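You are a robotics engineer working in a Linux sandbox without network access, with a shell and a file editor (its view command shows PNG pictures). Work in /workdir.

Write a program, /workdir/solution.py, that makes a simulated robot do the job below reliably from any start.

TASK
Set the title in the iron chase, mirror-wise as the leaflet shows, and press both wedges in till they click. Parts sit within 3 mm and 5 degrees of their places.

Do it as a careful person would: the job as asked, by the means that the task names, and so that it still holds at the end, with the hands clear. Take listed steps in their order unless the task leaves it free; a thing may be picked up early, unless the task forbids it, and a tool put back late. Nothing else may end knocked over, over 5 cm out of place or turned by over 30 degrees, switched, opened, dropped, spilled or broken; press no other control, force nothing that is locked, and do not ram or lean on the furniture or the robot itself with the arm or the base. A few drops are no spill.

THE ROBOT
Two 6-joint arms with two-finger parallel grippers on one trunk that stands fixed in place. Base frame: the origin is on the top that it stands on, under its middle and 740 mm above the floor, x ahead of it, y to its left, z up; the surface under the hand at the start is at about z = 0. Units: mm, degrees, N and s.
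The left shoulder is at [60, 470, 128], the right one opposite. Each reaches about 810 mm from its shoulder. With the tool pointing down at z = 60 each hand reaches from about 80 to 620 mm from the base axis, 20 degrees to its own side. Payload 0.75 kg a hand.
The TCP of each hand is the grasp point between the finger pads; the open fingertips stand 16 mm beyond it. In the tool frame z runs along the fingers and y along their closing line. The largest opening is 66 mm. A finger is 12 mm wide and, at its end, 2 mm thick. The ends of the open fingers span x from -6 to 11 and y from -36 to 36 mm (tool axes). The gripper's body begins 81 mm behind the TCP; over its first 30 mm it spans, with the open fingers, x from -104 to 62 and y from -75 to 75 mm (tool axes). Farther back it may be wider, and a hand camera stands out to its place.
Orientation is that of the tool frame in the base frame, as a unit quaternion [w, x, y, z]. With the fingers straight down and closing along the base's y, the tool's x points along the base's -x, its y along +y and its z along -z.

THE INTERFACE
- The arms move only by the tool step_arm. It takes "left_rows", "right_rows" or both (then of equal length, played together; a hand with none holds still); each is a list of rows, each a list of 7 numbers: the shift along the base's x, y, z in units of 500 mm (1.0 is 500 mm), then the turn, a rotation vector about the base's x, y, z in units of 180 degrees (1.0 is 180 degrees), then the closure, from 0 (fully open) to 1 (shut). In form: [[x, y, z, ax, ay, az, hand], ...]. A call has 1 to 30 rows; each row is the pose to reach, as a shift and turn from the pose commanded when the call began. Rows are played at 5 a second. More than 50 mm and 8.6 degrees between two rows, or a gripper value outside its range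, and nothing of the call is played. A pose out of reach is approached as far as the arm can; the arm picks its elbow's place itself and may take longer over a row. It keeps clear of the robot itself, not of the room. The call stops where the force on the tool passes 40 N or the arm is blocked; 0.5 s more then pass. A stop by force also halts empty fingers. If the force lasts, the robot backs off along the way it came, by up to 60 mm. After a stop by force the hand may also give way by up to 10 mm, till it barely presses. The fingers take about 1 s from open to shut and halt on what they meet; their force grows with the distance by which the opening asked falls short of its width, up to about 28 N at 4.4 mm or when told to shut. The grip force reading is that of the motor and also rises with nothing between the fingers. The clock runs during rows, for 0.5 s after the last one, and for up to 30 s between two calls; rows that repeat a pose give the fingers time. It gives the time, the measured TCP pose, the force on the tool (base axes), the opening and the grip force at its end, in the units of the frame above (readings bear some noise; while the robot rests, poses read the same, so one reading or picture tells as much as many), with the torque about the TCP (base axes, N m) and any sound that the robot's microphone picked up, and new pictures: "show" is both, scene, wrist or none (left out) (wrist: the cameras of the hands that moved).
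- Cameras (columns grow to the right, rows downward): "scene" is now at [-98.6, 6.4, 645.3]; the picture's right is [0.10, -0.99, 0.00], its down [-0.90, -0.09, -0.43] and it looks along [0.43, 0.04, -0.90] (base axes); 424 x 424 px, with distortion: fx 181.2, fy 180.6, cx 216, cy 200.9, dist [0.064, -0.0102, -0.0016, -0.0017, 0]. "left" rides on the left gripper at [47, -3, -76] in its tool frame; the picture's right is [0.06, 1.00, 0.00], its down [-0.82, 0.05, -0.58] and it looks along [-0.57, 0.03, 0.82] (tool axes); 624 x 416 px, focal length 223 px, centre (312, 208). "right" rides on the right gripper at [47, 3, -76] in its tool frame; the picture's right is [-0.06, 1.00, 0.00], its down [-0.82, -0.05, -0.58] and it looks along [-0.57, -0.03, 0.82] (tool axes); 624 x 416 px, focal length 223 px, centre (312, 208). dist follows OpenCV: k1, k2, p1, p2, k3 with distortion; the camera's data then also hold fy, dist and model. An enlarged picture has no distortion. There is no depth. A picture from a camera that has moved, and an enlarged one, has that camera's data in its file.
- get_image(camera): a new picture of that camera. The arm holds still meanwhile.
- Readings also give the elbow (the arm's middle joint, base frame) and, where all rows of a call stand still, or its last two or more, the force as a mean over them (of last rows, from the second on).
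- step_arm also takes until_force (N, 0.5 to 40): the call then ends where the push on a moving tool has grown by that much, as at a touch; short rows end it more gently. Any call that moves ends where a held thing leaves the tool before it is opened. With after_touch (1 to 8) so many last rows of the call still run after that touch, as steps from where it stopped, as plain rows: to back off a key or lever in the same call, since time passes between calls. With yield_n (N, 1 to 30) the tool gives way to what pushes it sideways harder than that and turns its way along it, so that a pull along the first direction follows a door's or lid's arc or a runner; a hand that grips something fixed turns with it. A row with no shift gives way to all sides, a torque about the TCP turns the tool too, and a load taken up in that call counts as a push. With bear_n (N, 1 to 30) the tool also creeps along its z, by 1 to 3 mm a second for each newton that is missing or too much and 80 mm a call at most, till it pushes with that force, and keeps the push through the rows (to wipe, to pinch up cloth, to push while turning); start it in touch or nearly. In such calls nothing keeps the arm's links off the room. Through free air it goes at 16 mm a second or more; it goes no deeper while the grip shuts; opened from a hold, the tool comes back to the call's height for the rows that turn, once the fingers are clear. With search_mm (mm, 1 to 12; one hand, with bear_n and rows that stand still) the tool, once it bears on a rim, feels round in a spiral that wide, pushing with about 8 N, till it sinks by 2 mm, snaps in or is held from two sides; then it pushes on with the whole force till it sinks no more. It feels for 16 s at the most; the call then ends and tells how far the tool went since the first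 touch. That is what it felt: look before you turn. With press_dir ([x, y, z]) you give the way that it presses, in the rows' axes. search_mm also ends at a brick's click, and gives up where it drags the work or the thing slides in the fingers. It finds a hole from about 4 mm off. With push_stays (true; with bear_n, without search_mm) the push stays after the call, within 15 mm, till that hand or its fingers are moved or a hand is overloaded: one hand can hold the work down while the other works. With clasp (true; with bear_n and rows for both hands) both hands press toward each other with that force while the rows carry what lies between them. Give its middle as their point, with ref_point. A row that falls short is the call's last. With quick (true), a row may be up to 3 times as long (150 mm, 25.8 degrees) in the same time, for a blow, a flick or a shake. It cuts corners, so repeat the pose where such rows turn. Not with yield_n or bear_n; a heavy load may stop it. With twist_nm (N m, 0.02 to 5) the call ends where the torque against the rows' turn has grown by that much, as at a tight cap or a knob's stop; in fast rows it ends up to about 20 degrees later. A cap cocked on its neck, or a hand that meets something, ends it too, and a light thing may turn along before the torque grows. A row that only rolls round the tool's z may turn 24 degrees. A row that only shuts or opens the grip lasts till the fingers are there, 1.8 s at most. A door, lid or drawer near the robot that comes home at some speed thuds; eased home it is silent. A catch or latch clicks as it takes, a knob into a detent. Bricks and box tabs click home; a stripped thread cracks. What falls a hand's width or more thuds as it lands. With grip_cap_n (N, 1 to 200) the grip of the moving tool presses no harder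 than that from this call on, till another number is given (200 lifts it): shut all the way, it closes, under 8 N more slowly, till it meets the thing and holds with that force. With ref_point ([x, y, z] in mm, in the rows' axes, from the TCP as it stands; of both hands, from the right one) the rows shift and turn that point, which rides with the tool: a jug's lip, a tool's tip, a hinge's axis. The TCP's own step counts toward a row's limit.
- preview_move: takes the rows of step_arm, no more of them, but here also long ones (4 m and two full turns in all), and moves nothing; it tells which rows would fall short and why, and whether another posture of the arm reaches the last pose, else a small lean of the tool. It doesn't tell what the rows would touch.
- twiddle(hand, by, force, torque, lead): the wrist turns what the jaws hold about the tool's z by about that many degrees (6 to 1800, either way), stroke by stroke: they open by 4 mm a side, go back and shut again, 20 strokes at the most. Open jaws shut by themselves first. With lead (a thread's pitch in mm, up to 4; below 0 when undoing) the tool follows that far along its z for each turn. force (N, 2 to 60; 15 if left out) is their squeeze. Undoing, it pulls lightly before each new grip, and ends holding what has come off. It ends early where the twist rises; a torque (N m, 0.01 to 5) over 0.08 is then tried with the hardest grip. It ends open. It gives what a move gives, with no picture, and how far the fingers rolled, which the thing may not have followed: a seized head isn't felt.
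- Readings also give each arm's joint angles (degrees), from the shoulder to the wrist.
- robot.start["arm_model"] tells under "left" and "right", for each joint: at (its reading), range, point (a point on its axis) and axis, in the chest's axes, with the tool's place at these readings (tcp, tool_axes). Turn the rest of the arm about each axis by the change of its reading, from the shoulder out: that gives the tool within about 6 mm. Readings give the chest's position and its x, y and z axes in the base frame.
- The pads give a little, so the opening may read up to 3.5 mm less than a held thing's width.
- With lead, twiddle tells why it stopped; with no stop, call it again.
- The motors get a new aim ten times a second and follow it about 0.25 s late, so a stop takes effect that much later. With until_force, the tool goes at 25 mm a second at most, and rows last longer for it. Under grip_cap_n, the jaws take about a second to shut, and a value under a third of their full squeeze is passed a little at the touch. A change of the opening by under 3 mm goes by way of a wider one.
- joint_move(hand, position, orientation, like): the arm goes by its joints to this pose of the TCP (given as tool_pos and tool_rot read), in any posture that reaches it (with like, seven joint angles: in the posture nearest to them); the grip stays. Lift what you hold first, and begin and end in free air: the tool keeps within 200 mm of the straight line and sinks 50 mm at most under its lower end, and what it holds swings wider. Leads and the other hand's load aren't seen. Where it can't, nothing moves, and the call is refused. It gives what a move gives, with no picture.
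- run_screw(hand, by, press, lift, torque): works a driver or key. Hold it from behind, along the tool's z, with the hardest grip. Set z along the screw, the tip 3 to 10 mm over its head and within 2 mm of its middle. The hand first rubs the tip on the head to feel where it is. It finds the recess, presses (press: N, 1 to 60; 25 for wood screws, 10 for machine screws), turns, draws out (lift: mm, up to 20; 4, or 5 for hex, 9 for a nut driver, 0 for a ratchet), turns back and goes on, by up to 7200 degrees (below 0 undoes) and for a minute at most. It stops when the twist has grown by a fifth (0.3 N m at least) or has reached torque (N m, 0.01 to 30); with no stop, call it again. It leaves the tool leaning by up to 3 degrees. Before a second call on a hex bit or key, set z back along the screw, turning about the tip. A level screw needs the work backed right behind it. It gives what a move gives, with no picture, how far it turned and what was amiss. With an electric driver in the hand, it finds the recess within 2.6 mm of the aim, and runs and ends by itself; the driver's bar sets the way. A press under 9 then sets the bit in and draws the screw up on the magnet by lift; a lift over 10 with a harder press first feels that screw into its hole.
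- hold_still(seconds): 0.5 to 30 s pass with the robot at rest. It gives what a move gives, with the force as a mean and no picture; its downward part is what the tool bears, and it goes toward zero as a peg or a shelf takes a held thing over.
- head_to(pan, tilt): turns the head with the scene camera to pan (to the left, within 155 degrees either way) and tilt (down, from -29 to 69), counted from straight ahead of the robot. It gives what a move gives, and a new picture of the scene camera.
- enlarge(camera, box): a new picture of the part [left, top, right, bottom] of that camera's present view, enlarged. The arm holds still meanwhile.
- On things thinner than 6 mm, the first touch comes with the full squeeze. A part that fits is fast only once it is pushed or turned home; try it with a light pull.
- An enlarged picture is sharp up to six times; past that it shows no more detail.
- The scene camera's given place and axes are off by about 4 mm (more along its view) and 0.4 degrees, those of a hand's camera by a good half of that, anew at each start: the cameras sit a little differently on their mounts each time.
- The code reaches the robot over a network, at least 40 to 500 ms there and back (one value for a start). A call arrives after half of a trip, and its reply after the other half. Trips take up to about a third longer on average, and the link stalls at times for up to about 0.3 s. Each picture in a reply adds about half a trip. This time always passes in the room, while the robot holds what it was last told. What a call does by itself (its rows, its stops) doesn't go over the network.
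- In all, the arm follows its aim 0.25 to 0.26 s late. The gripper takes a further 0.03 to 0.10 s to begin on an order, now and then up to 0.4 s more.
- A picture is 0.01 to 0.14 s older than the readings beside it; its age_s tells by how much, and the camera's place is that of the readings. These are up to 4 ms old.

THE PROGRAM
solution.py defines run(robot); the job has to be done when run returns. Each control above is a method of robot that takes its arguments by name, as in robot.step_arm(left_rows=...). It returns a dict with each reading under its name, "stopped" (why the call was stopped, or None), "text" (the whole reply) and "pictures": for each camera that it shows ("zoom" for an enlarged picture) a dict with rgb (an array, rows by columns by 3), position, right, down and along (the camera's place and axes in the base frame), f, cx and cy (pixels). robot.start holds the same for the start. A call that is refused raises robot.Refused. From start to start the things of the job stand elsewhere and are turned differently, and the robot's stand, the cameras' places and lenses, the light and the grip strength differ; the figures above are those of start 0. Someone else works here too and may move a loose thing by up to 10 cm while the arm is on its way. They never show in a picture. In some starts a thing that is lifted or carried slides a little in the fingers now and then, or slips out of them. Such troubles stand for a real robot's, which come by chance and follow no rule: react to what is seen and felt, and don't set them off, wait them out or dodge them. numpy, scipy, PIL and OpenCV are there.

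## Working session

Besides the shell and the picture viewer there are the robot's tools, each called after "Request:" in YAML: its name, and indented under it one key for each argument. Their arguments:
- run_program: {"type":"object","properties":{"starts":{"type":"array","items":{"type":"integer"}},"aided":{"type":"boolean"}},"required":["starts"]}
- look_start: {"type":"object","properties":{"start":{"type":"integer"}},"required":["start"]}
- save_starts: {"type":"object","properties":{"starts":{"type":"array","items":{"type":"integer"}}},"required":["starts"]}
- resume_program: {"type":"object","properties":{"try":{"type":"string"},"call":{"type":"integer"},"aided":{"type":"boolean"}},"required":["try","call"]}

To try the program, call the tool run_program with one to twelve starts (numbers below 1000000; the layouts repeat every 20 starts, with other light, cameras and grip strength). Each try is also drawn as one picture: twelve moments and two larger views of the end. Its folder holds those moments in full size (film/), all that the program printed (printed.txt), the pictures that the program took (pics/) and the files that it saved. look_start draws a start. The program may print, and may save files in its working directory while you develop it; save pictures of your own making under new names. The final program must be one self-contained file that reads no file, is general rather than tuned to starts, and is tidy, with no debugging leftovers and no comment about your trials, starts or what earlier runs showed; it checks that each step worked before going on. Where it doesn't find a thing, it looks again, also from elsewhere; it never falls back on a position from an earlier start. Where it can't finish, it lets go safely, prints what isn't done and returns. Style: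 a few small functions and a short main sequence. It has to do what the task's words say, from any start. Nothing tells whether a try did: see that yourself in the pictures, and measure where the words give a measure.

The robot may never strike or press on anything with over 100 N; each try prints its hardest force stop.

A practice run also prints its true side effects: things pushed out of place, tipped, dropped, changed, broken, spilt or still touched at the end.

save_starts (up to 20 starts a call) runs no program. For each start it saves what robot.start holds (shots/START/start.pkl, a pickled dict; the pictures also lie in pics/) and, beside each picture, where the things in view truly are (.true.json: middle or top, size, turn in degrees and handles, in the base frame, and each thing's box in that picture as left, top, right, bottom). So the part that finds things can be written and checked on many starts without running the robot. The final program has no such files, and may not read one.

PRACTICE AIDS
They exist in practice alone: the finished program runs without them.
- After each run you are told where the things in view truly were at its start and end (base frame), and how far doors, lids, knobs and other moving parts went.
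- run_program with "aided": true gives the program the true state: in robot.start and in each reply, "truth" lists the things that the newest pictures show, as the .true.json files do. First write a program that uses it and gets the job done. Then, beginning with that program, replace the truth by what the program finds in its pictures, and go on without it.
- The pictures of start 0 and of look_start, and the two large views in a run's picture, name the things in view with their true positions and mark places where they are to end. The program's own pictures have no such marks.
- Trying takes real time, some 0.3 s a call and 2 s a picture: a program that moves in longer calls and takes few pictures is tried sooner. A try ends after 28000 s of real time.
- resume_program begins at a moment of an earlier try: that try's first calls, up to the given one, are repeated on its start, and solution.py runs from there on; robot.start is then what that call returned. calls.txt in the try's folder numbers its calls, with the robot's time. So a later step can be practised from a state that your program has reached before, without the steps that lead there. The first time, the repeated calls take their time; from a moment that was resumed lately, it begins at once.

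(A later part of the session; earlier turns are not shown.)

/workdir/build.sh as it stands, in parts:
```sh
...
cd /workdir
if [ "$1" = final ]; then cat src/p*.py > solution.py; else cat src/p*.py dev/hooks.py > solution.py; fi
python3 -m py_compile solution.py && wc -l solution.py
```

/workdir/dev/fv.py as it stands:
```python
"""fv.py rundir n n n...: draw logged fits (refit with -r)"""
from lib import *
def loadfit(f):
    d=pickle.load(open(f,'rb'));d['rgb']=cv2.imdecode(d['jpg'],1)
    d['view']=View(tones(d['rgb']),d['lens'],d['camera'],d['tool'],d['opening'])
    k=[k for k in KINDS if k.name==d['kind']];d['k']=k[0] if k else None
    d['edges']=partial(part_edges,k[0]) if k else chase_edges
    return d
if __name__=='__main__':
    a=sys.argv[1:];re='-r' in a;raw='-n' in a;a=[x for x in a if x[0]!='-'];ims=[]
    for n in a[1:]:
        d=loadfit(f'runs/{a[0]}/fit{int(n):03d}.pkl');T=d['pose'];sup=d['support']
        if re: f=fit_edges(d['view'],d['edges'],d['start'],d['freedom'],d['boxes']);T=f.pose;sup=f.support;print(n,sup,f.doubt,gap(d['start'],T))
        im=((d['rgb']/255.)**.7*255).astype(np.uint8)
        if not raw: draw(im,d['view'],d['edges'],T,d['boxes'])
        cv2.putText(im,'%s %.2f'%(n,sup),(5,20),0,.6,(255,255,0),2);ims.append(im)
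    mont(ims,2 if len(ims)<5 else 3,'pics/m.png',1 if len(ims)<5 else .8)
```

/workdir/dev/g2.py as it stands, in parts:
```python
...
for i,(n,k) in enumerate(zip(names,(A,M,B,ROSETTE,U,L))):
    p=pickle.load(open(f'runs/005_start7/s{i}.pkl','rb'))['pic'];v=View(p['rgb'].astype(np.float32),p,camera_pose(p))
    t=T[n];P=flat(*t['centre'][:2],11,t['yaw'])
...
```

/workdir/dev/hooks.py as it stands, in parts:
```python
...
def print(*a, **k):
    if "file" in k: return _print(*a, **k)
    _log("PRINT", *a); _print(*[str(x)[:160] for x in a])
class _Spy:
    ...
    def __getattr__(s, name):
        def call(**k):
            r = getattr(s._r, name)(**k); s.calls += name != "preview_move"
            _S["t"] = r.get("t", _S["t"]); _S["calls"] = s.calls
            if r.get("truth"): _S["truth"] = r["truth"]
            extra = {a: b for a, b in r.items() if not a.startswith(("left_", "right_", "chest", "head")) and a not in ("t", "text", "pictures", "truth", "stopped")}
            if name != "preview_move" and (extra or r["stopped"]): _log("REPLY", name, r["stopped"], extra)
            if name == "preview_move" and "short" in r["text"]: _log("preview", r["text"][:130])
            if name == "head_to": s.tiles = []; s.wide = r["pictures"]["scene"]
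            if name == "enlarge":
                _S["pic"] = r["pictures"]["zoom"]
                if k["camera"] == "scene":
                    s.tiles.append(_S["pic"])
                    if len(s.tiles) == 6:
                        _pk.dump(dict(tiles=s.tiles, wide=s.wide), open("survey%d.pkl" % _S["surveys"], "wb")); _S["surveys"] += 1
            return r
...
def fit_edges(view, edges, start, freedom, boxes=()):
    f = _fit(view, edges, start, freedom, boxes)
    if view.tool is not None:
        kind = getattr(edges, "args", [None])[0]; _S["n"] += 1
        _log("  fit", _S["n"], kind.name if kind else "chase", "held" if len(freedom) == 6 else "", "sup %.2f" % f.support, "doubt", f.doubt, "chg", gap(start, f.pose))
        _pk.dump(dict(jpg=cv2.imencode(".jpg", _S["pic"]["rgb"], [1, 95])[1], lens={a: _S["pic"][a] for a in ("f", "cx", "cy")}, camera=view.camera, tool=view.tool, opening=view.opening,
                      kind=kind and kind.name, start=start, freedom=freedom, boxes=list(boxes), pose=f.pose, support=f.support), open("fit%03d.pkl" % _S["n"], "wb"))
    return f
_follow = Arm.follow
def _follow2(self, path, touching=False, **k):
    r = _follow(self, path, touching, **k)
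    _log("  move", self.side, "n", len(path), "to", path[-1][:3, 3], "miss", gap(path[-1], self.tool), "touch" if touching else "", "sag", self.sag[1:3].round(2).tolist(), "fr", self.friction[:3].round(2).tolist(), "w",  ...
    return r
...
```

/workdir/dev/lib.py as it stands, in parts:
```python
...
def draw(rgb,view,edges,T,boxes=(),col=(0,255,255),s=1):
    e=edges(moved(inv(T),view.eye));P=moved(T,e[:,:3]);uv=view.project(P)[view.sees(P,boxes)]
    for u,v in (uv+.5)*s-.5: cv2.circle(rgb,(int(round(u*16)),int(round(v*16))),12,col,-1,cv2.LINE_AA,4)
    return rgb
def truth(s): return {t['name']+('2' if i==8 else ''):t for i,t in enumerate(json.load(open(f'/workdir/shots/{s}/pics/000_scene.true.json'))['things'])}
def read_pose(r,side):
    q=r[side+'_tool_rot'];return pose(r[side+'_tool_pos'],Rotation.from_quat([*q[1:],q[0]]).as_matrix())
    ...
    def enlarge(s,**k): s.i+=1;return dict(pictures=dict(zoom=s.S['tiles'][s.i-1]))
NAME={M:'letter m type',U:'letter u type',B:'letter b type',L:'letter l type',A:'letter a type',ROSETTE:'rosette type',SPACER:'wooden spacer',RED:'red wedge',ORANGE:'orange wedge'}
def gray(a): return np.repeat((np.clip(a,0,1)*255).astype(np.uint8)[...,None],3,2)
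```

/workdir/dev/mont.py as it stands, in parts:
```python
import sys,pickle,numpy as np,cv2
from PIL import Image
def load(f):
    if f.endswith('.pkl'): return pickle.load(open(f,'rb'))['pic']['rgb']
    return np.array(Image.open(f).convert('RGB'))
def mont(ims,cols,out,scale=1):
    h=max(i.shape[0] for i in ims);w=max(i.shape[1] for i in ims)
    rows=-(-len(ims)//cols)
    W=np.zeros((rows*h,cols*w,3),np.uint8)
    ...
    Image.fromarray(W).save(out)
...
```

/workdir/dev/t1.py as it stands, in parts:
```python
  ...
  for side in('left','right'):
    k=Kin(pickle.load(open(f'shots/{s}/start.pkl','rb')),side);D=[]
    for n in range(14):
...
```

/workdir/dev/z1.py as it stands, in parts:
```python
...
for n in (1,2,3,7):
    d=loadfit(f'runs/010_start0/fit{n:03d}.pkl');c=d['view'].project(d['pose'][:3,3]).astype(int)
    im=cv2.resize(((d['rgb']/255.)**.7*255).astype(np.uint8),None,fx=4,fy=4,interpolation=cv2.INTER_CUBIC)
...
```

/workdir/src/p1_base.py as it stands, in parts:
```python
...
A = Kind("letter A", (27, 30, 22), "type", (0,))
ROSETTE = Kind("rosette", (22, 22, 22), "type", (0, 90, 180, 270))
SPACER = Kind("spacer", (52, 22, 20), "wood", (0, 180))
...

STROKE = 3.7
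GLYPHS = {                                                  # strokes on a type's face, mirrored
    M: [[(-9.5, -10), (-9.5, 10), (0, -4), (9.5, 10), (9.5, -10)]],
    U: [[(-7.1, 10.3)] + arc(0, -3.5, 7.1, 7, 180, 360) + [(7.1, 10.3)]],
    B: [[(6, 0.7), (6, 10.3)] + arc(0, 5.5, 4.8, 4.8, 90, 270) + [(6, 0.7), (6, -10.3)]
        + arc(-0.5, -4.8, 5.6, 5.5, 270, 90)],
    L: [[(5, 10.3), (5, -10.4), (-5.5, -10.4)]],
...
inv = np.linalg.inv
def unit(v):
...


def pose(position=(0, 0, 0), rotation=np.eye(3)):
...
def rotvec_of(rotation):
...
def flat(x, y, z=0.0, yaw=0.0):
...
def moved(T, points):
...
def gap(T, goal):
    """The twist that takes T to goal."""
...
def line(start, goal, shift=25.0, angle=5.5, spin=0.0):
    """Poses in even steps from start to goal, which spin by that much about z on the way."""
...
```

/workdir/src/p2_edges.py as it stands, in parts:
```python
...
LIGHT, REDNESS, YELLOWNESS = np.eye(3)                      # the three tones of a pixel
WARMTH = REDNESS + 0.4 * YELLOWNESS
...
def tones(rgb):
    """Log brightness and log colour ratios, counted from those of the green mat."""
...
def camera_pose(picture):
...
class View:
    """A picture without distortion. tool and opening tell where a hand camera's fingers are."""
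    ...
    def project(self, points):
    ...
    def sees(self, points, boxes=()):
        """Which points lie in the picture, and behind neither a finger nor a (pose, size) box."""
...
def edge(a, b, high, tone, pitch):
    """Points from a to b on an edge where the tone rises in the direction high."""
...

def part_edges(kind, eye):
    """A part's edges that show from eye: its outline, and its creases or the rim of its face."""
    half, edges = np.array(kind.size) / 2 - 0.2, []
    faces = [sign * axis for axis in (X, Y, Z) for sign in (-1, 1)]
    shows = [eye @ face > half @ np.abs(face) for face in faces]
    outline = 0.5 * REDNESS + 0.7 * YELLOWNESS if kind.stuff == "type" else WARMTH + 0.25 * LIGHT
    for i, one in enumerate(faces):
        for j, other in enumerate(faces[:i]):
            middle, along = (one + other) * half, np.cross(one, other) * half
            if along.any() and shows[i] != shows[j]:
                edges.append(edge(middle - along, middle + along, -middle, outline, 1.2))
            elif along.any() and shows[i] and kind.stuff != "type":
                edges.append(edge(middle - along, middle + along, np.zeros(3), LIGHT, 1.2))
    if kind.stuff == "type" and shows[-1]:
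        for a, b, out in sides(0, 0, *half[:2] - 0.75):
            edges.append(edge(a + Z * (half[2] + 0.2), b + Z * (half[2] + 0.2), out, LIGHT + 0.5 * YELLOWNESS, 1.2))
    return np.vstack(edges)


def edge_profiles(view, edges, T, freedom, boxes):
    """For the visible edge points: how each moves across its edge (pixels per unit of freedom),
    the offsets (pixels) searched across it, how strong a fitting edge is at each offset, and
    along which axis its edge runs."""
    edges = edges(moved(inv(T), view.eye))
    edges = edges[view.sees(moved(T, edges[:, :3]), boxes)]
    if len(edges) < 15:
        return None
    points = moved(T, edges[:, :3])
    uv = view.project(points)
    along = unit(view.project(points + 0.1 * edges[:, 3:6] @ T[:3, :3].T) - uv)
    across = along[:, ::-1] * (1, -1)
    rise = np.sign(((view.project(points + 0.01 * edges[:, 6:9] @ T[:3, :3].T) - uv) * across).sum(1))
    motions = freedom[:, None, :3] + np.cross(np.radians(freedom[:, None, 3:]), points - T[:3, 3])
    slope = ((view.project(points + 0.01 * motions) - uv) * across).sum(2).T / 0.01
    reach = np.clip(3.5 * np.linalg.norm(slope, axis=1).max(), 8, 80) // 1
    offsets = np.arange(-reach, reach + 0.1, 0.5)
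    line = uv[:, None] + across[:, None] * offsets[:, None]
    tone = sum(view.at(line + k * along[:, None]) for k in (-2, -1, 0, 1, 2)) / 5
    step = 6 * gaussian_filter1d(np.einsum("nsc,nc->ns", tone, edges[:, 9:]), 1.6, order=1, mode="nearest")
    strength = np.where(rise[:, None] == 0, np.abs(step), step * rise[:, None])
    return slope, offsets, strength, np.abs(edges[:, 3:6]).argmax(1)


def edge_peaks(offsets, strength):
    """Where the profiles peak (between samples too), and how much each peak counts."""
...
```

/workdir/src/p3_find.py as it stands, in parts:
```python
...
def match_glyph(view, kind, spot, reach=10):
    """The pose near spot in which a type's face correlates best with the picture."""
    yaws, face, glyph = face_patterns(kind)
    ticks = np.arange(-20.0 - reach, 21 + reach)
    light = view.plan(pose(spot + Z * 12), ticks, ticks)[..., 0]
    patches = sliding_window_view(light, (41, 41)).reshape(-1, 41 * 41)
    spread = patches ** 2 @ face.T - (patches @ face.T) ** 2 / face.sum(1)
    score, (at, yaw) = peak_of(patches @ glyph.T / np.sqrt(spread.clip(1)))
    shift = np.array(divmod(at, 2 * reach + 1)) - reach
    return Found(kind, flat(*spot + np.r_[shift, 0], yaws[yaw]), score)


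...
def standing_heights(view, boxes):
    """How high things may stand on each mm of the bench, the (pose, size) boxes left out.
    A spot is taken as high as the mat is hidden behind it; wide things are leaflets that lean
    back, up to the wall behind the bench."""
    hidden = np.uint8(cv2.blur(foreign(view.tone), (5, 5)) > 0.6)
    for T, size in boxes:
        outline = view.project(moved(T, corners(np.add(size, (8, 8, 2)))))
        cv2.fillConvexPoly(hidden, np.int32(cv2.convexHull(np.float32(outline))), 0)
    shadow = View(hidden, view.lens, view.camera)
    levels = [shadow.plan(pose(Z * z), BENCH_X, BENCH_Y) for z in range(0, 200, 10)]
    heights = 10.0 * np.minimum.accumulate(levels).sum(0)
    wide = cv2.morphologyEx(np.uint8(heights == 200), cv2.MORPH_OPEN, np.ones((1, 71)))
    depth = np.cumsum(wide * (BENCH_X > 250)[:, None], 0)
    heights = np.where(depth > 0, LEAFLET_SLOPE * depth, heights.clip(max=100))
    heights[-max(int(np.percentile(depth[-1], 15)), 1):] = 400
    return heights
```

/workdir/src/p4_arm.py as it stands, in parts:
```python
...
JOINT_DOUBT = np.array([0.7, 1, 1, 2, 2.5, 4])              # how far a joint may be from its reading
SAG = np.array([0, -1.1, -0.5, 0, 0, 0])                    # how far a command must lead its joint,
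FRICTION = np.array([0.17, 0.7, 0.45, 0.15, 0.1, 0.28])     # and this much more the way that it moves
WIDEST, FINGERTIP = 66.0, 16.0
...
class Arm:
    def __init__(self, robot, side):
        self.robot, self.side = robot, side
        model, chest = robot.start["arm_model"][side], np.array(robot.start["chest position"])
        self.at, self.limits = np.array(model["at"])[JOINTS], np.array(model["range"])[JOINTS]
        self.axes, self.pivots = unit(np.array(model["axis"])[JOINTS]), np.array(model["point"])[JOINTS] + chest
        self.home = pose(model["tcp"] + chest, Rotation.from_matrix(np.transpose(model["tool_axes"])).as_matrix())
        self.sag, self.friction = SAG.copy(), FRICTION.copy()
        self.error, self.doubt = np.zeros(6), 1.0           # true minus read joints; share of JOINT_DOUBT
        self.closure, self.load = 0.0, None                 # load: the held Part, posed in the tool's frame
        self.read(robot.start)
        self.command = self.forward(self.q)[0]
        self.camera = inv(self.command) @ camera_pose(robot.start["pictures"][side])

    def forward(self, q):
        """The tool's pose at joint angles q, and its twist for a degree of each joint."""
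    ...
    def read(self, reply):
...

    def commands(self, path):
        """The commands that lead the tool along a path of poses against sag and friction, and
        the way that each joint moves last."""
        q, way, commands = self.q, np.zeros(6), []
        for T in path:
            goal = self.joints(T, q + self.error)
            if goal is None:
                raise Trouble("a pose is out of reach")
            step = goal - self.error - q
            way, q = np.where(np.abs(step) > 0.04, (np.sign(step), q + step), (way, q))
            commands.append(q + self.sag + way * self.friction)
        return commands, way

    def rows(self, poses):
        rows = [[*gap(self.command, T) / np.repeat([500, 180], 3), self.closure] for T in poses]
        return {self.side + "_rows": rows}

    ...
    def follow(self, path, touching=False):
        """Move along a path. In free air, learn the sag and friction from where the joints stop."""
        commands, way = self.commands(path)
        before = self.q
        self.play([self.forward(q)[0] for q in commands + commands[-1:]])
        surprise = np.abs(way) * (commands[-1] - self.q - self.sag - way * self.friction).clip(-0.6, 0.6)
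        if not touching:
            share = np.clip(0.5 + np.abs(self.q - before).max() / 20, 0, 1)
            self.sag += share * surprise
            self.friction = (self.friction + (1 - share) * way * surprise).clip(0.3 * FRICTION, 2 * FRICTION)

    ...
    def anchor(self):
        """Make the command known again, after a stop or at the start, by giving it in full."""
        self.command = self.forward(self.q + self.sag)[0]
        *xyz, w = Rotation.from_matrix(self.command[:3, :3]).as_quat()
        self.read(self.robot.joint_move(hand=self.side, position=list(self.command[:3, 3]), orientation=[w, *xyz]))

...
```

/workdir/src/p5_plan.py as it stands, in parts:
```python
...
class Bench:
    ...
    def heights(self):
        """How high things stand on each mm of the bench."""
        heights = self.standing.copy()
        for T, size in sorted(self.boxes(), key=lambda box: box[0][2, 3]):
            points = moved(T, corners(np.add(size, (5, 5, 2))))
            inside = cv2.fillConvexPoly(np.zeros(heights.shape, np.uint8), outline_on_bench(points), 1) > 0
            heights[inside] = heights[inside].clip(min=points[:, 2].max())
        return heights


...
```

View /workdir/pics/m.png

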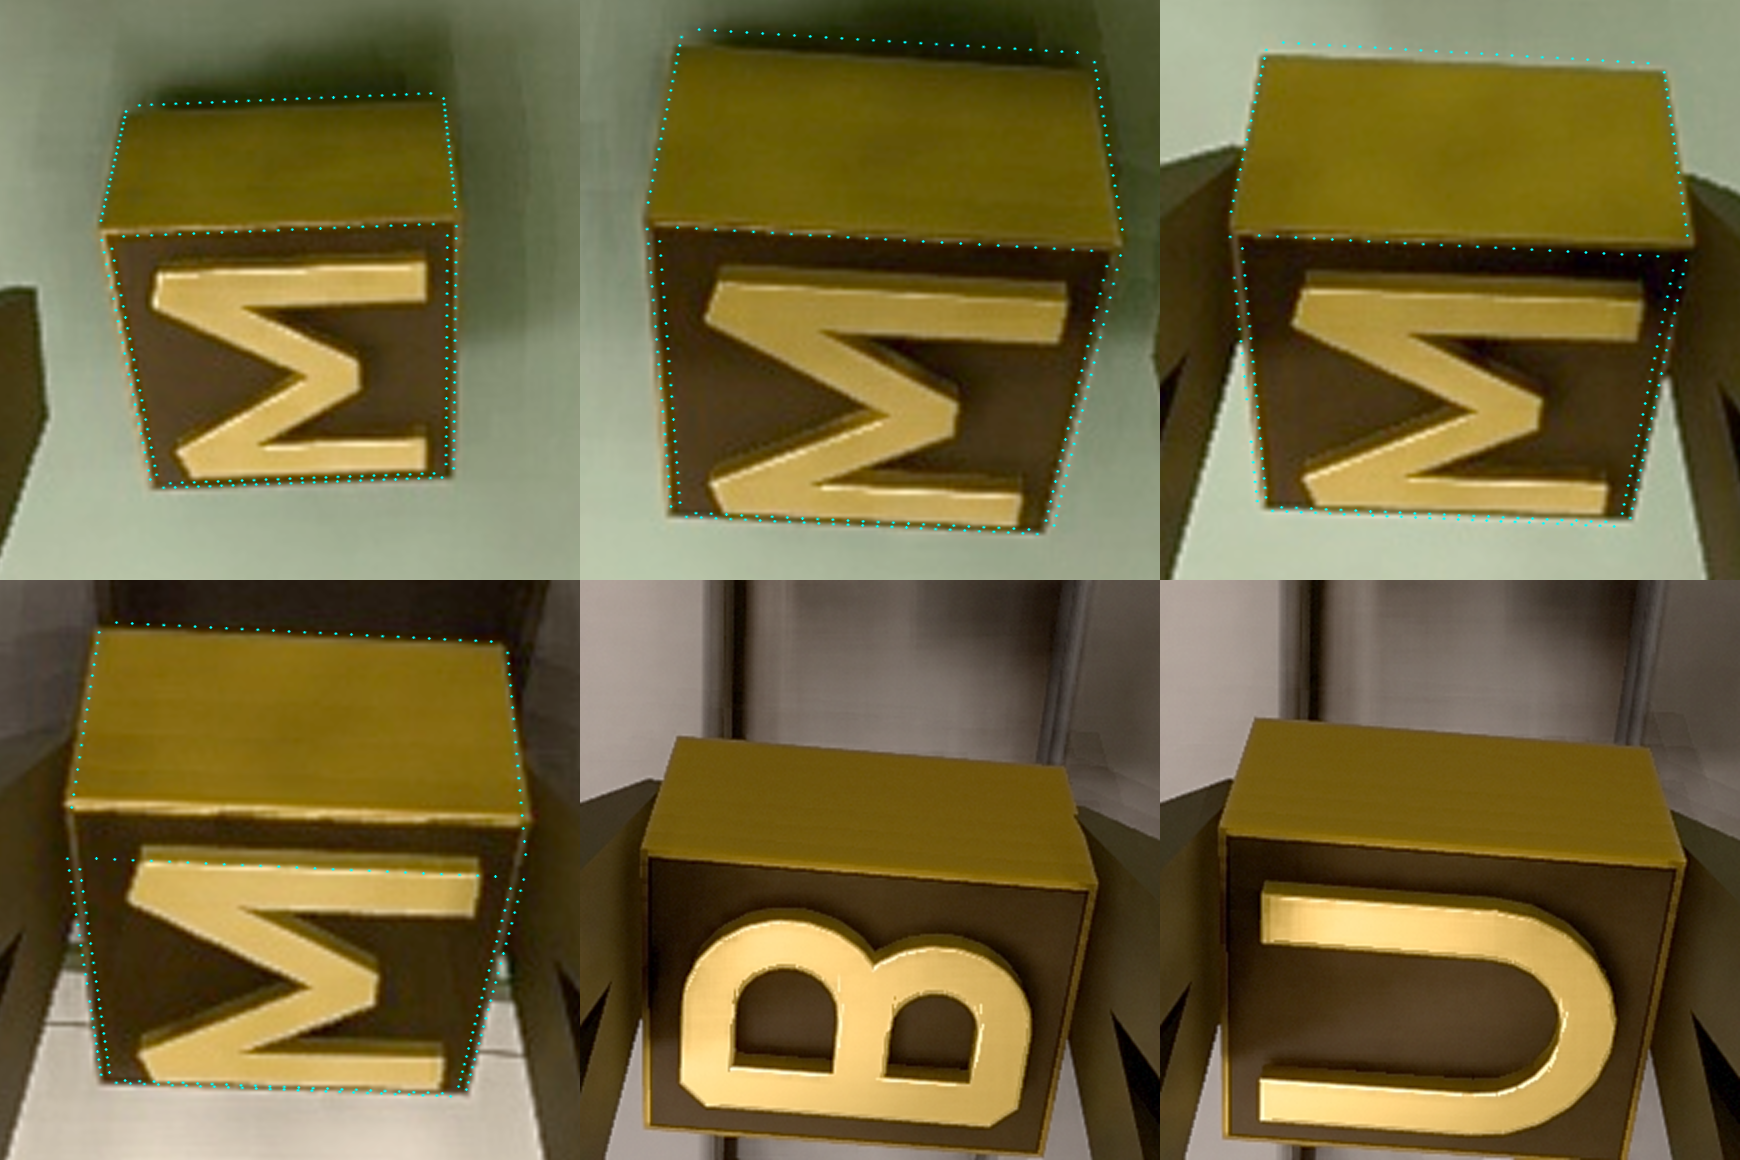

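```bash
cd /workdir/dev && cat > c1.py <<'EOF'
from fv import *
T7=truth(7)
def model(kind,eye,h,inset,plate):
    half=np.array([kind.size[0]/2,kind.size[1]/2,h/2]);off=Z*(h-22)/2;E=[]
    faces=[s*a for a in (X,Y,Z) for s in(-1,1)];shows=[(eye-off)@f>half@np.abs(f) for f in faces]
    for i,one in enumerate(faces):
        for j,other in enumerate(faces[:i]):
            m,al=(one+other)*half,np.cross(one,other)*half
            if not al.any(): continue
            if shows[i]!=shows[j]: E.append(edge(off+m-al,off+m+al,-m,.5*REDNESS+.7*YELLOWNESS,1.2))
            elif shows[i] and one[2]>0:
                m=m-other*inset+Z*plate;E.append(edge(off+m-al,off+m+al,other,LIGHT+.5*YELLOWNESS,1.2))
    return np.vstack(E)
D=[]
for k,n in((B,'B'),(U,'U')):
    for i in (0,1,2,3,4):
        d=pickle.load(open(f'runs/007_start7/{n}{i}.pkl','rb'));p=d['pic'];T=read_pose(d['r'],'left')
        v=View(tones(p['rgb']),p,camera_pose(p),T,d['r']['left_grip_width']);t=T7[NAME[k]]
        if i<3: P=flat(*t['centre'][:2],11,t['yaw']);H=inv(T)@P
        else: P=T@H
        D.append((n+str(i),k,v,P))
for n in(1,2,3):
    d=loadfit(f'runs/010_start0/fit{n:03d}.pkl');D.append(('M%d'%n,M,d['view'],d['pose']))
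for h in (19,19.5,20,20.5,21,22):
    o=[]
    for n,k,v,P in D:
        f=fit_edges(v,lambda e:model(k,e,h,.6,.1),P,np.diag([4,4,4,2,2,3]));f=fit_edges(v,lambda e:model(k,e,h,.6,.1),f.pose,np.diag([1,1,1,3,3,1]))
        o.append('%s %.2f %+.1f'%(n,f.support,rotvec_of(inv(P)@f.pose)[1]))
    print(h,*o,sep=' | ')
EOF
python3 c1.py
```

```text
19 | B0 0.78 -0.2 | B1 0.97 +0.1 | B2 0.77 +0.2 | B3 0.82 +0.2 | B4 0.78 +0.2 | U0 0.98 -0.3 | U1 0.93 -0.4 | U2 0.72 -0.2 | U3 0.93 -0.4 | U4 0.70 -0.2 | M1 0.96 -0.4 | M2 0.94 -0.1 | M3 0.57 -1.7
19.5 | B0 0.72 -0.6 | B1 0.82 -0.4 | B2 0.77 -0.3 | B3 0.68 -0.2 | B4 0.70 -0.3 | U0 0.98 +0.0 | U1 0.88 +0.1 | U2 0.72 +0.2 | U3 0.80 +0.1 | U4 0.68 +0.2 | M1 0.96 -0.1 | M2 0.94 +0.2 | M3 0.85 -1.6
20 | B0 0.68 -0.9 | B1 0.60 -0.8 | B2 0.60 -0.7 | B3 0.66 -0.7 | B4 0.70 -0.7 | U0 0.96 +0.4 | U1 0.85 +0.7 | U2 0.63 +0.6 | U3 0.77 +0.5 | U4 0.72 +0.8 | M1 0.98 +0.3 | M2 0.94 +0.6 | M3 0.85 -0.7
20.5 | B0 0.70 -1.2 | B1 0.57 -1.2 | B2 0.53 -1.1 | B3 0.63 -1.1 | B4 0.72 -1.4 | U0 0.45 +0.6 | U1 0.86 +1.1 | U2 0.63 +1.0 | U3 0.82 +1.1 | U4 0.77 +1.3 | M1 0.98 +0.7 | M2 0.92 +1.0 | M3 0.85 -0.2
21 | B0 0.70 -1.5 | B1 0.72 -1.8 | B2 0.65 -1.6 | B3 0.23 -1.5 | B4 0.74 -1.5 | U0 0.45 +0.9 | U1 0.88 +1.5 | U2 0.65 +1.6 | U3 0.84 +1.5 | U4 0.88 +1.4 | M1 0.98 +1.0 | M2 0.92 +0.8 | M3 0.85 +0.3
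22 | B0 0.72 -2.1 | B1 0.73 -2.8 | B2 0.72 -2.2 | B3 0.51 -2.2 | B4 0.56 -2.3 | U0 0.45 +1.6 | U1 0.88 +2.4 | U2 0.69 +2.0 | U3 0.76 +2.0 | U4 0.74 +2.1 | M1 0.88 +0.1 | M2 0.75 +0.6 | M3 0.66 -0.1
```

```bash
cd /workdir/dev && cat > c2.py <<'EOF'
from fv import *
from scipy.optimize import least_squares
exec(open('dev/c1.py').read().split('for h in')[0].split('from fv import *')[1])
def resid(v,E,T):
    slope,off,st,ax=edge_profiles(v,lambda e:E,T,np.eye(6)*.1,())
    wh,wo=edge_peaks(off,st);w=wo/(1+(wh/4)**2);k=w.argmax(1);r=np.arange(len(k))
    return wh[r,k],wo[r,k]
names=['letter a type','letter m type','letter b type','rosette type','letter u type','letter l type']
for h in(19,19.5,20,20.5,21,22):
  o=[]
  for i,(n,k) in enumerate(zip(names,(A,M,B,ROSETTE,U,L))):
    p=pickle.load(open(f'runs/005_start7/s{i}.pkl','rb'))['pic'];v=View(tones(p['rgb']),p,camera_pose(p));t=T7[n];P=flat(*t['centre'][:2],11,t['yaw'])
    f=fit_edges(v,lambda e:model(k,e,h,.6,.1),P,np.diag([3,3,.1,.1,.1,1.5]))
    E=model(k,moved(inv(f.pose),v.eye),h,.6,.1);r,w=resid(v,E,f.pose)
    o.append('%.2f'%np.sqrt(np.average(r.clip(-2,2)**2,weights=w)))
  print(h,o)
# per-edge residuals (px) in the hand pictures
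for n,k,v,P in D:
    h=20;f=fit_edges(v,lambda e:model(k,e,h,.6,.1),P,np.diag([4,4,4,2,2,3]));f=fit_edges(v,lambda e:model(k,e,h,.6,.1),f.pose,np.diag([1,1,1,3,3,1]))
    E=model(k,moved(inv(f.pose),v.eye),h,.6,.1);E=E[v.sees(moved(f.pose,E[:,:3]))];r,w=resid(v,E,f.pose)
    P3=moved(f.pose,E[:,:3]);uv=v.project(P3);al=unit(v.project(P3+.1*E[:,3:6]@f.pose[:3,:3].T)-uv);ac=al[:,::-1]*(1,-1)
    sg=np.sign(((uv-v.project(f.pose[:3,3]))*ac).sum(1));key=[tuple(np.sign(np.round(e[:3]*(1-abs(e[3:6])))*(np.sign(moved(inv(f.pose),v.eye)[0]),1,1)).astype(int)) for e in E]
    print(n,'px/mm %.1f'%(v.lens['f']/np.linalg.norm(v.eye-f.pose[:3,3])),' '.join('%s:%+.1f(%.1f)'%(''.join('-0+'[c+1] for c in kk),np.median((r*sg)[m]),np.median(w[m])) for kk in sorted(set(key)) for m in [np.array([a==kk for a in key])]))
EOF
python3 c2.py
```

```text
19 ['0.69', '0.75', '0.37', '0.36', '0.64', '0.72']
19.5 ['0.43', '0.48', '0.23', '0.28', '0.34', '0.59']
20 ['0.25', '0.36', '0.22', '0.29', '0.20', '0.33']
20.5 ['0.26', '0.40', '0.34', '0.39', '0.34', '0.24']
21 ['0.45', '0.58', '0.56', '0.58', '0.65', '0.37']
22 ['0.86', '0.86', '0.91', '0.76', '1.07', '0.87']
B0 px/mm 4.7 -0+:+0.1(1.0) 0-+:+0.1(1.0) 0++:+1.9(0.9) +-0:-0.5(1.0) +0-:+0.1(1.0) +0+:+0.1(1.0) ++0:-0.2(1.0)
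B1 px/mm 6.5 -0+:-0.0(1.0) 0-+:+0.1(1.0) 0++:+1.9(1.0) +-0:-1.1(1.0) +0-:+0.0(1.0) +0+:+0.0(1.0) ++0:-0.1(1.0)
B2 px/mm 6.5 -0+:-0.1(1.0) 0-+:+1.2(0.9) 0++:+0.5(1.0) +-0:-0.0(1.0) +0-:-0.0(1.0) +0+:+0.0(1.0) ++0:-0.5(1.0)
B3 px/mm 6.6 -0+:-0.2(1.0) 0-+:+1.0(0.9) 0++:+0.1(1.0) +-0:+0.1(1.0) +0-:-0.1(1.0) +0+:+0.0(1.0) ++0:-0.1(1.0)
B4 px/mm 6.5 -0+:-0.3(1.0) 0-+:+1.2(0.9) 0++:+0.4(1.0) +-0:+0.3(1.0) +0-:-0.2(1.0) +0+:-0.0(1.0) ++0:-0.6(1.0)
U0 px/mm 4.9 -0+:-0.9(1.0) 0-+:+0.1(1.0) 0++:+0.7(1.0) +-0:+1.4(1.0) +0-:-0.1(1.0) +0+:-0.0(1.0) ++0:+0.0(1.0)
U1 px/mm 6.7 -0+:-2.2(1.0) 0-+:-0.4(1.0) 0++:+0.1(1.0) +-0:+0.3(0.9) +0-:-0.0(1.0) +0+:-0.0(1.0) ++0:-0.1(1.0)
U2 px/mm 6.7 -0+:-0.2(1.0) 0-+:+0.2(1.0) 0++:+0.5(0.9) +-0:-0.9(1.0) +0-:+0.1(1.0) +0+:+0.0(1.0) ++0:-0.2(1.0)
U3 px/mm 6.7 -0+:-0.5(1.0) 0-+:+0.2(1.0) 0++:+1.2(1.0) +-0:-0.6(1.0) +0-:-0.1(1.0) +0+:+0.0(1.0) ++0:-0.0(1.0)
U4 px/mm 6.7 -0+:-1.3(1.0) 0-+:+0.0(1.0) 0++:-2.4(0.9) +-0:-0.0(1.0) +0-:-0.0(1.0) +0+:+0.0(1.0) ++0:-0.1(1.0)
M1 px/mm 2.5 -0+:+0.0(1.0) 0-+:+0.0(1.0) 0++:-0.3(1.0) +-0:-0.1(1.0) +0-:-0.0(1.0) +0+:-0.0(1.0) ++0:+0.5(1.0)
M2 px/mm 3.2 -0+:+0.1(1.0) 0-+:+0.1(1.0) 0++:-0.4(1.0) +-0:+0.0(1.0) +0-:+0.0(1.0) +0+:+0.0(1.0) ++0:+0.4(1.0)
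M3 px/mm 3.2 -0+:+0.4(1.0) 0-+:-0.5(1.0) 0++:-0.3(1.0) +-0:+0.2(1.0) +0-:+0.1(1.0) +0+:-0.0(1.0) ++0:+0.1(1.0)
```

```bash
cd /workdir && python3 - <<'EOF'
import re
s=open('src/p1_base.py').read()
for n in "MUBLA": s=re.sub(r'(%s = Kind\("letter %s", \(\d+, 30, )22'%(n,n),r'\g<1>20',s)
s=s.replace('(22, 22, 22), "type"','(22, 22, 20), "type"').replace("STROKE = 3.7\n","STROKE, RELIEF = 3.7, 3.0                                   # a glyph's width and height\n")
open('src/p1_base.py','w').write(s)
s=open('src/p2_edges.py').read()
a=s.index('def part_edges');b=s.index('def edge_profiles')
s=s[:a]+'''def part_edges(kind, eye):
    """A part's edges that show from eye: its outline and its creases. A type's face is dark."""
    half, edges = np.array(kind.size) / 2 - 0.1, []
    faces = [sign * axis for axis in (X, Y, Z) for sign in (-1, 1)]
    shows = [eye @ face > half @ np.abs(face) for face in faces]
    outline = 0.5 * REDNESS + 0.7 * YELLOWNESS if kind in GLYPHS else WARMTH + 0.25 * LIGHT
    for i, one in enumerate(faces):
        for j, other in enumerate(faces[:i]):
            middle, along = (one + other) * half, np.cross(one, other) * half
            if not along.any() or not (shows[i] or shows[j]):
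                continue
            if shows[i] != shows[j]:
                edges.append(edge(middle - along, middle + along, -middle, outline, 1.2))
            elif kind not in GLYPHS:
                edges.append(edge(middle - along, middle + along, np.zeros(3), LIGHT, 1.2))
            elif one[2] > 0:
                rim = middle - 0.5 * other + 0.2 * Z
                edges.append(edge(rim - along, rim + along, other, LIGHT + 0.5 * YELLOWNESS, 1.2))
    return np.vstack(edges)


'''+s[b:]
open('src/p2_edges.py','w').write(s)
s=open('src/p3_find.py').read()
s=s.replace("pose(spot + Z * 12)","pose(spot + Z * (kind.size[2] / 2 + 0.8 * RELIEF))").replace("np.add(size, (8, 8, 2))","np.add(size, (8, 8, 4))")
open('src/p3_find.py','w').write(s)
s=open('src/p5_plan.py').read()
s=s.replace("np.add(size, (5, 5, 2))","np.add(size, (5, 5, 2 * RELIEF))")
open('src/p5_plan.py','w').write(s)
s=open('src/p4_arm.py').read()
s=s.replace('''        rows = [[*gap(self.command, T) / np.repeat([500, 180], 3), self.closure] for T in poses]
        return''','''        rows, last = [], np.zeros(3)
        for T in poses:
            shift, spin = gap(self.command, T).reshape(2, 3)
            last = min(spin, spin - 360 * unit(spin), key=lambda way: np.linalg.norm(way - last))
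            rows.append([*shift / 500, *last / 180, self.closure])
        return''')
s=s.replace('''SAG = np.array([0, -1.1, -0.5, 0, 0, 0])                    # how far a command must lead its joint,
''','''SAG = np.array([0, 0.14, 0.11, 0, 0, 0])                    # a command must lead its joint by this times its lever,
''')
s=s.replace("self.sag, self.friction = SAG.copy(), FRICTION.copy()","self.trim, self.friction = np.zeros(6), FRICTION.copy()")
s=s.replace('''    def commands(self, path):''','''    def lead(self, q, way):
        """The command that brings the joints to rest at q when they come that way."""
        return q + SAG * self.forward(q)[1][:, 2] + self.trim + way * self.friction

    def commands(self, path):''')
s=s.replace("commands.append(q + self.sag + way * self.friction)","commands.append(self.lead(q, way))")
s=s.replace("(commands[-1] - self.q - self.sag - way * self.friction)","(commands[-1] - self.lead(self.q, way))").replace("self.sag += share","self.trim += share").replace("self.forward(self.q + self.sag)[0]","self.forward(self.lead(self.q, 0))[0]")
open('src/p4_arm.py','w').write(s)
s=open('dev/hooks.py').read()
s=s.replace('''not a.startswith(("left_", "right_", "chest", "head")) and''','''not a.startswith(("left_", "right_", "chest", "head")) and "joints allow" not in a and "of its own" not in a and''')
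s=s.replace('''    r = _follow(self, path, touching, **k)
''','''    q0 = self.q; cm, way = self.commands(path)
    r = _follow(self, path, touching, **k)
    _MOVES.append(dict(side=self.side, q0=q0, q=self.q, cmd=cm[-1], way=way, touch=touching, n=len(path), lever=self.forward(self.q)[1][:, 2], load=self.load and self.load.kind.name)); _pk.dump(_MOVES, open("moves.pkl", "wb"))
''').replace("_follow = Arm.follow","_follow = Arm.follow; _MOVES = []").replace('"sag", self.sag','"trim", self.trim')
open('dev/hooks.py','w').write(s)
EOF
grep -v '^ *File\|^    [a-z~^_]\|REPLY' runs/010_start0/log.txt | cut -c1-200 | sed -n '28,40p'; python3 dev/fv.py 010_start0 2 3 8 10 -r
```

```text
  68.8   move left n 1 to [354.4 -16.1  48.1] miss [ 0.5 -0.3 -0.5 -0.1 -0.   0.1]  sag [-1.53, -0.73] fr [0.18, 0.74, 0.34] w 29.5
  68.8   fit 9 letter M held sup 0.72 doubt [0.2 0.1 0.2] chg [-0.   0.   0.   0.1 -0.6  0. ]
  68.8   fit 10 chase  sup 0.48 doubt [0.5 0.1 0.2] chg [ 0.1 -0.   0.1  0.  -0.   0.1]
  68.8 Traceback (most recent call last):
         ~~~~^^^^^^^^^^^^^
                                ~^^^^^^^^^
<run_path>.Trouble: the chase is not where it was

2 0.92 [0.18 0.07 0.23] [-0.83 -1.16  0.91 -0.26  0.11  0.05]
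3 0.8260869565217391 [0.23 0.09 0.26] [-1.18 -0.58 -1.75  0.04  0.25  0.33]
8 0.5483870967741935 [0.41 0.1  0.18] [ 0.19 -0.39 -0.39 -0.1   0.01  0.07]
10 0.3793103448275862 [0.43 0.1  0.18] [ 0.06  0.08 -0.35  0.02  0.03  0.19]
```

View /workdir/pics/m.png

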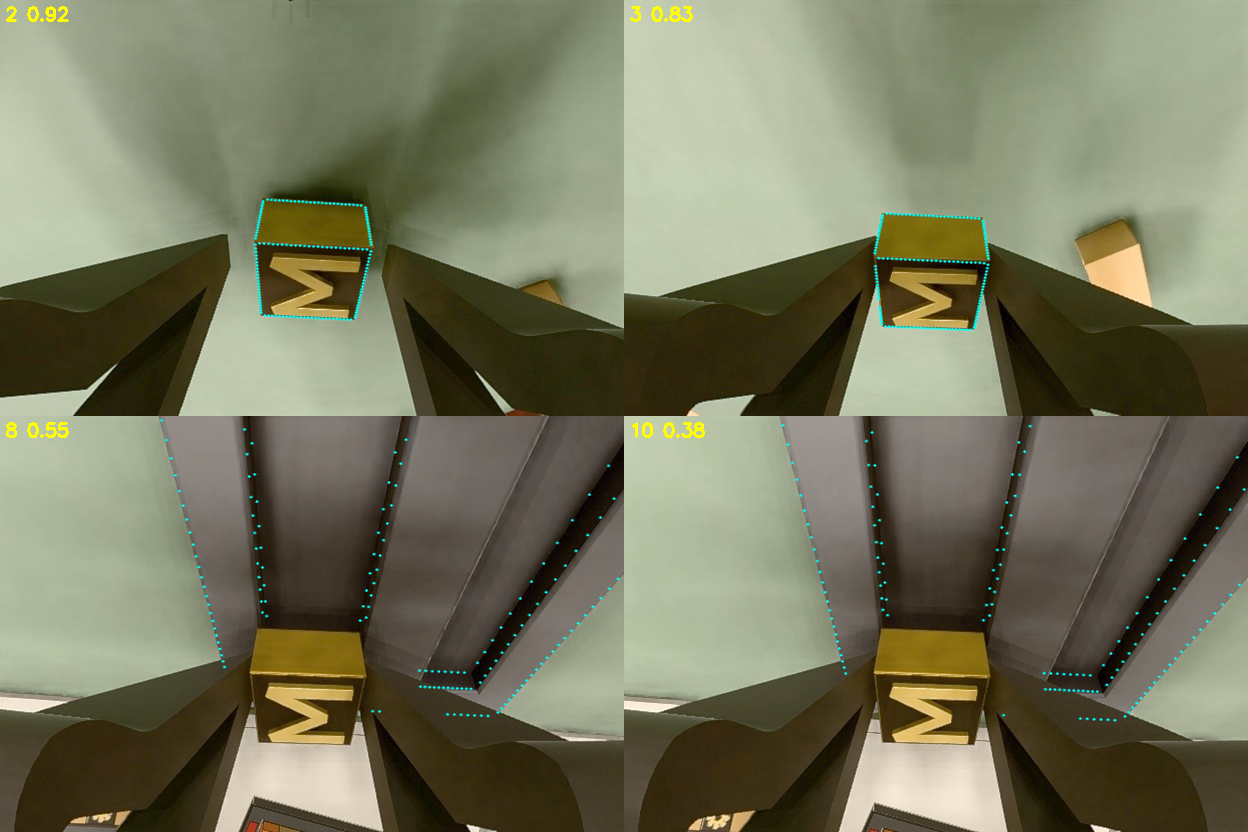

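```bash
cd /workdir/dev && cat > f1.py <<'EOF'
from lib import *
ims=[]
for n in('f0','f5a','f5','f10'):
    d=pickle.load(open(f'runs/005_start7/{n}.pkl','rb'));p=d['pic'];T=read_pose(d['r'],'left');print(n,p['f'],p['cx'],p['cy'],d['r']['left_grip_width'],(inv(T)@camera_pose(p))[:3,3])
    im=cv2.resize(((p['rgb']/255.)**.6*255).astype(np.uint8),None,fx=2,fy=2,interpolation=cv2.INTER_CUBIC)[200:700,124:1124].copy()
    v=View(None,p,inv(T)@camera_pose(p));w=d['r']['left_grip_width']/2
    for s in(-1,1):
        for P in ((6,0,16),(-6,0,16),(6,2,16),(11,20,-25),(-6,0,-25)):
            u=v.project(np.array([P[0],s*(w+P[1]),P[2]]))*2+.5-(124,200);cv2.circle(im,tuple(np.int32(u)),3,(0,255,255),-1)
    for x in range(0,1000,100): cv2.putText(im,str((x+124)//2),(x,12),0,.4,(255,0,0));cv2.line(im,(x,0),(x,20),(255,0,0))
    ims.append(im)
mont([ims[0],ims[2],ims[3]],1,'pics/m.png')
EOF
python3 f1.py
```

```text
f0 464.5 312.0 266.2 66.0 [ 47.01  -2.61 -74.87]
f5a 223.3 312.0 208.0 33.2 [ 47.1   -2.66 -74.88]
f5 464.5 312.0 266.2 33.2 [ 47.1   -2.66 -74.88]
f10 464.5 312.0 266.2 0.2 [ 47.    -2.66 -74.78]
```

View /workdir/pics/m.png

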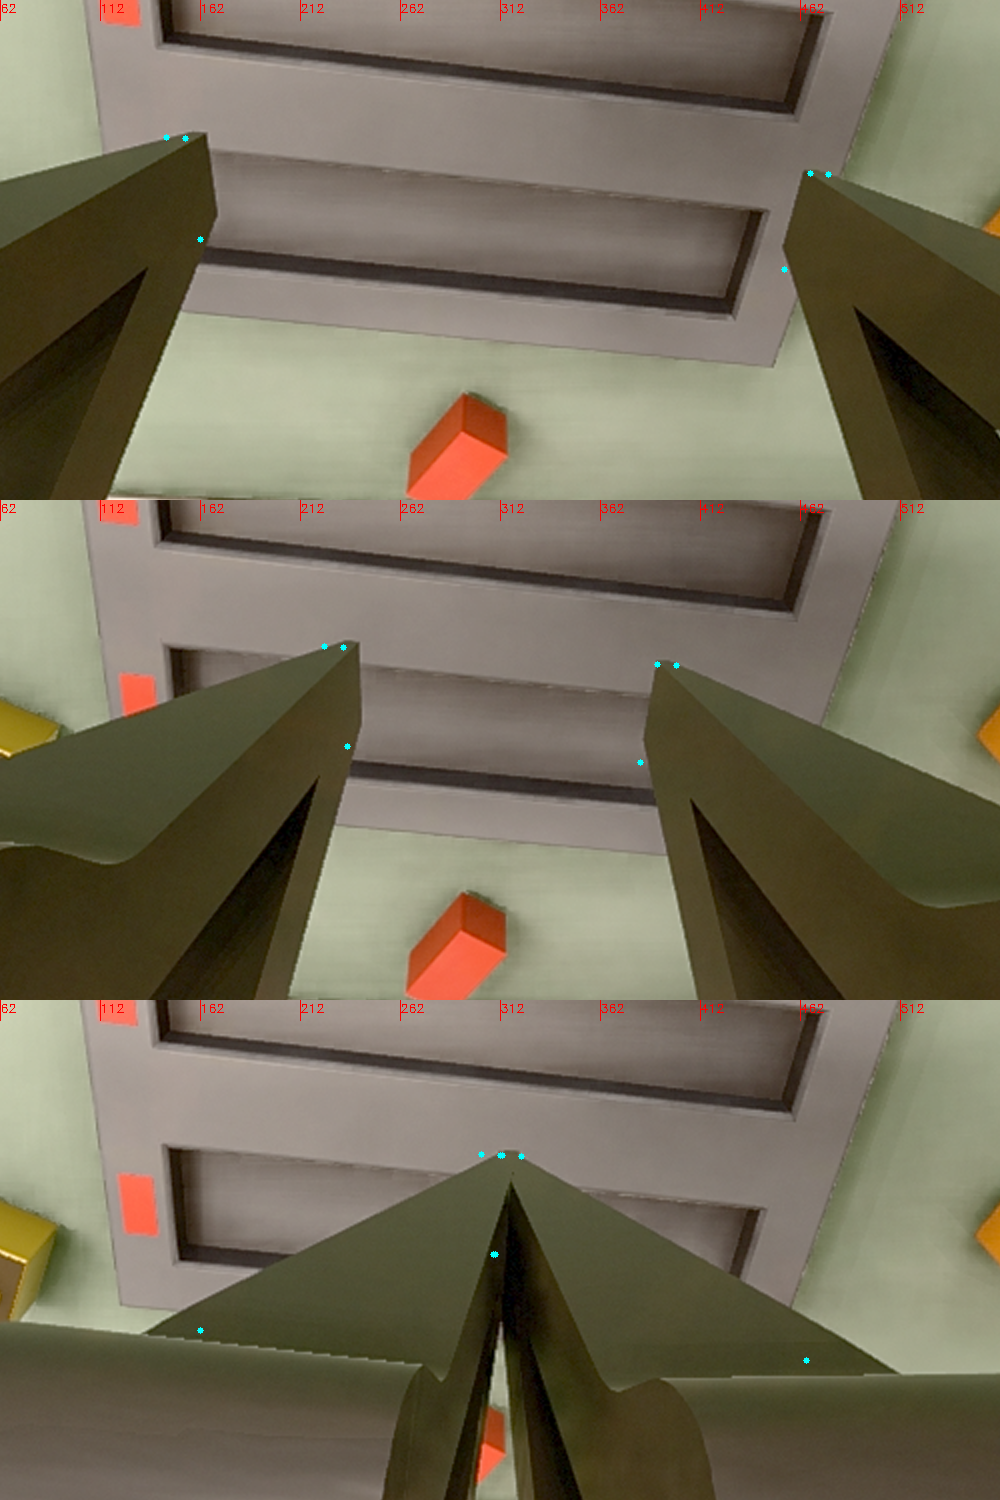

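```bash
cd /workdir/dev && cat > f2.py <<'EOF'
from lib import *
from scipy.optimize import least_squares
d=pickle.load(open('runs/005_start7/f0.pkl','rb'));p=d['pic'];cam=inv(read_pose(d['r'],'left'))@camera_pose(p);v=View(None,p,cam)
px=lambda x,y:np.array([(x+124+.5)/2-.5,(y+200+.5)/2-.5])
# (w, side, A, B, outer, inner)
obs=[(33,-1,(206,133),(217,214),(0,182),(107,498)),(33,1,(804,172),(783,246),(1000,237),(863,498)),
(16.6,-1,(359,142),(361,222),(0,257),(288,498)),(16.6,1,(656,161),(644,240),(1000,305),(697,498)),
(.1,-1,None,None,(145,333),(478,498)),(.1,1,None,None,(900,372),(516,498))]
def res(x):
    y0,xa,ya,za,xb,xo,yo,xi,yi=x;r=[]
    for w,s,A_,B_,O,I in obs:
        P=lambda X_,Y_,Z_:v.project(np.array([X_,y0+s*(w+Y_),Z_]))
        if A_: r+=[*(P(xa,ya,za)-px(*A_)),*(P(xb,ya,za)-px(*B_))]
        for a,b,c in((P(xa,ya+1.5,za),P(xo,yo,-20),px(*O)),(P(xb,ya,za),P(xi,yi,-20),px(*I))):
            t=unit(b-a);r.append(t[0]*(c-a)[1]-t[1]*(c-a)[0])
    return np.array(r)
o=least_squares(res,[0,5,0,16,-5,10,20,-6,2]);print(o.x,np.abs(o.fun).max(),o.fun.std())
y0,xa,ya,za,xb,xo,yo,xi,yi=o.x
def finger_edges(opening,eye):
    E=[]
    for s in(-1,1):
        P=lambda X_,Y_,Z_:np.array([X_,s*(opening/2+Y_),Z_])
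        E+=[edge(P(xa,ya+1.5,za),P(xo,yo,-20),X+s*Y,LIGHT,1),edge(P(xa,ya,za),P(xb,ya,za),-s*Y,LIGHT,.5),edge(P(xb,ya,za),P(xi,yi,-20),-s*Y,LIGHT,1)]
    return np.vstack(E)
G=[];ims=[]
for s in range(20):
    st=pickle.load(open(f'shots/{s}/start.pkl','rb'))
    for side in('left','right'):
        p=st['pictures'][side];T=read_pose(st,side);v=View(tones(p['rgb']),p,inv(T)@camera_pose(p));e=partial(finger_edges,66.)
        f=fit_edges(v,e,np.eye(4),np.diag([2.5,2.5,3,.2,.2,.2]));G.append(np.r_[f.pose[:3,3],f.support,f.doubt,st[side+'_grip_width'],v.eye])
        if s<3: ims.append(draw(p['rgb'].copy(),v,e,f.pose)[100:330,100:524])
G=np.array(G);print(G[:8]);print(G.mean(0),G.std(0),G[:,3].min());print(np.corrcoef(G[:,[0,1,2,7,8,9,10]].T)[:3])
mont(ims,3,'pics/m.png')
EOF
python3 f2.py
```

```text
[  0.68   5.07  -0.38  19.17  -4.62  13.76  15.8  -15.98   2.21] 2.360435191995556 1.0543186597641911
[[  5.45  -1.75  -5.14   0.5    0.08   0.09   0.23  66.4   47.29  -2.88 -75.09]
 [  3.4    0.47  -4.22   0.5    0.09   0.09   0.24  65.8   47.53   2.86 -75.41]
 [  6.69  -3.22  -6.04   0.5    0.08   0.09   0.22  65.9   47.29  -3.08 -75.2 ]
 [  6.63  -0.84  -9.48   0.5    0.08   0.09   0.21  66.    47.58   2.57 -75.2 ]
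 [  0.66   0.1   -0.62   0.5    0.1    0.1    0.27  66.3   47.19  -3.23 -74.99]
 [  3.4   -0.65  -1.04   0.5    0.09   0.09   0.25  65.9   46.63   2.31 -75.2 ]
 [  3.48   0.83  -4.11   0.5    0.09   0.1    0.24  65.7   46.99  -3.03 -75.11]
 [  2.16   0.58  -5.33   0.5    0.08   0.09   0.23  66.2   46.33   2.56 -74.99]]
[  3.45   0.22  -4.15   0.5    0.09   0.09   0.24  65.99  46.99   0.05 -75.11] [2.07 1.61 2.25 0.   0.01 0.   0.01 0.17 0.35 2.89 0.16] 0.5
[[ 1.   -0.17 -0.65 -0.08  0.46  0.15 -0.13]
 [-0.17  1.    0.07  0.11 -0.33  0.4  -0.16]
 [-0.65  0.07  1.    0.19 -0.31 -0.26  0.1 ]]
```

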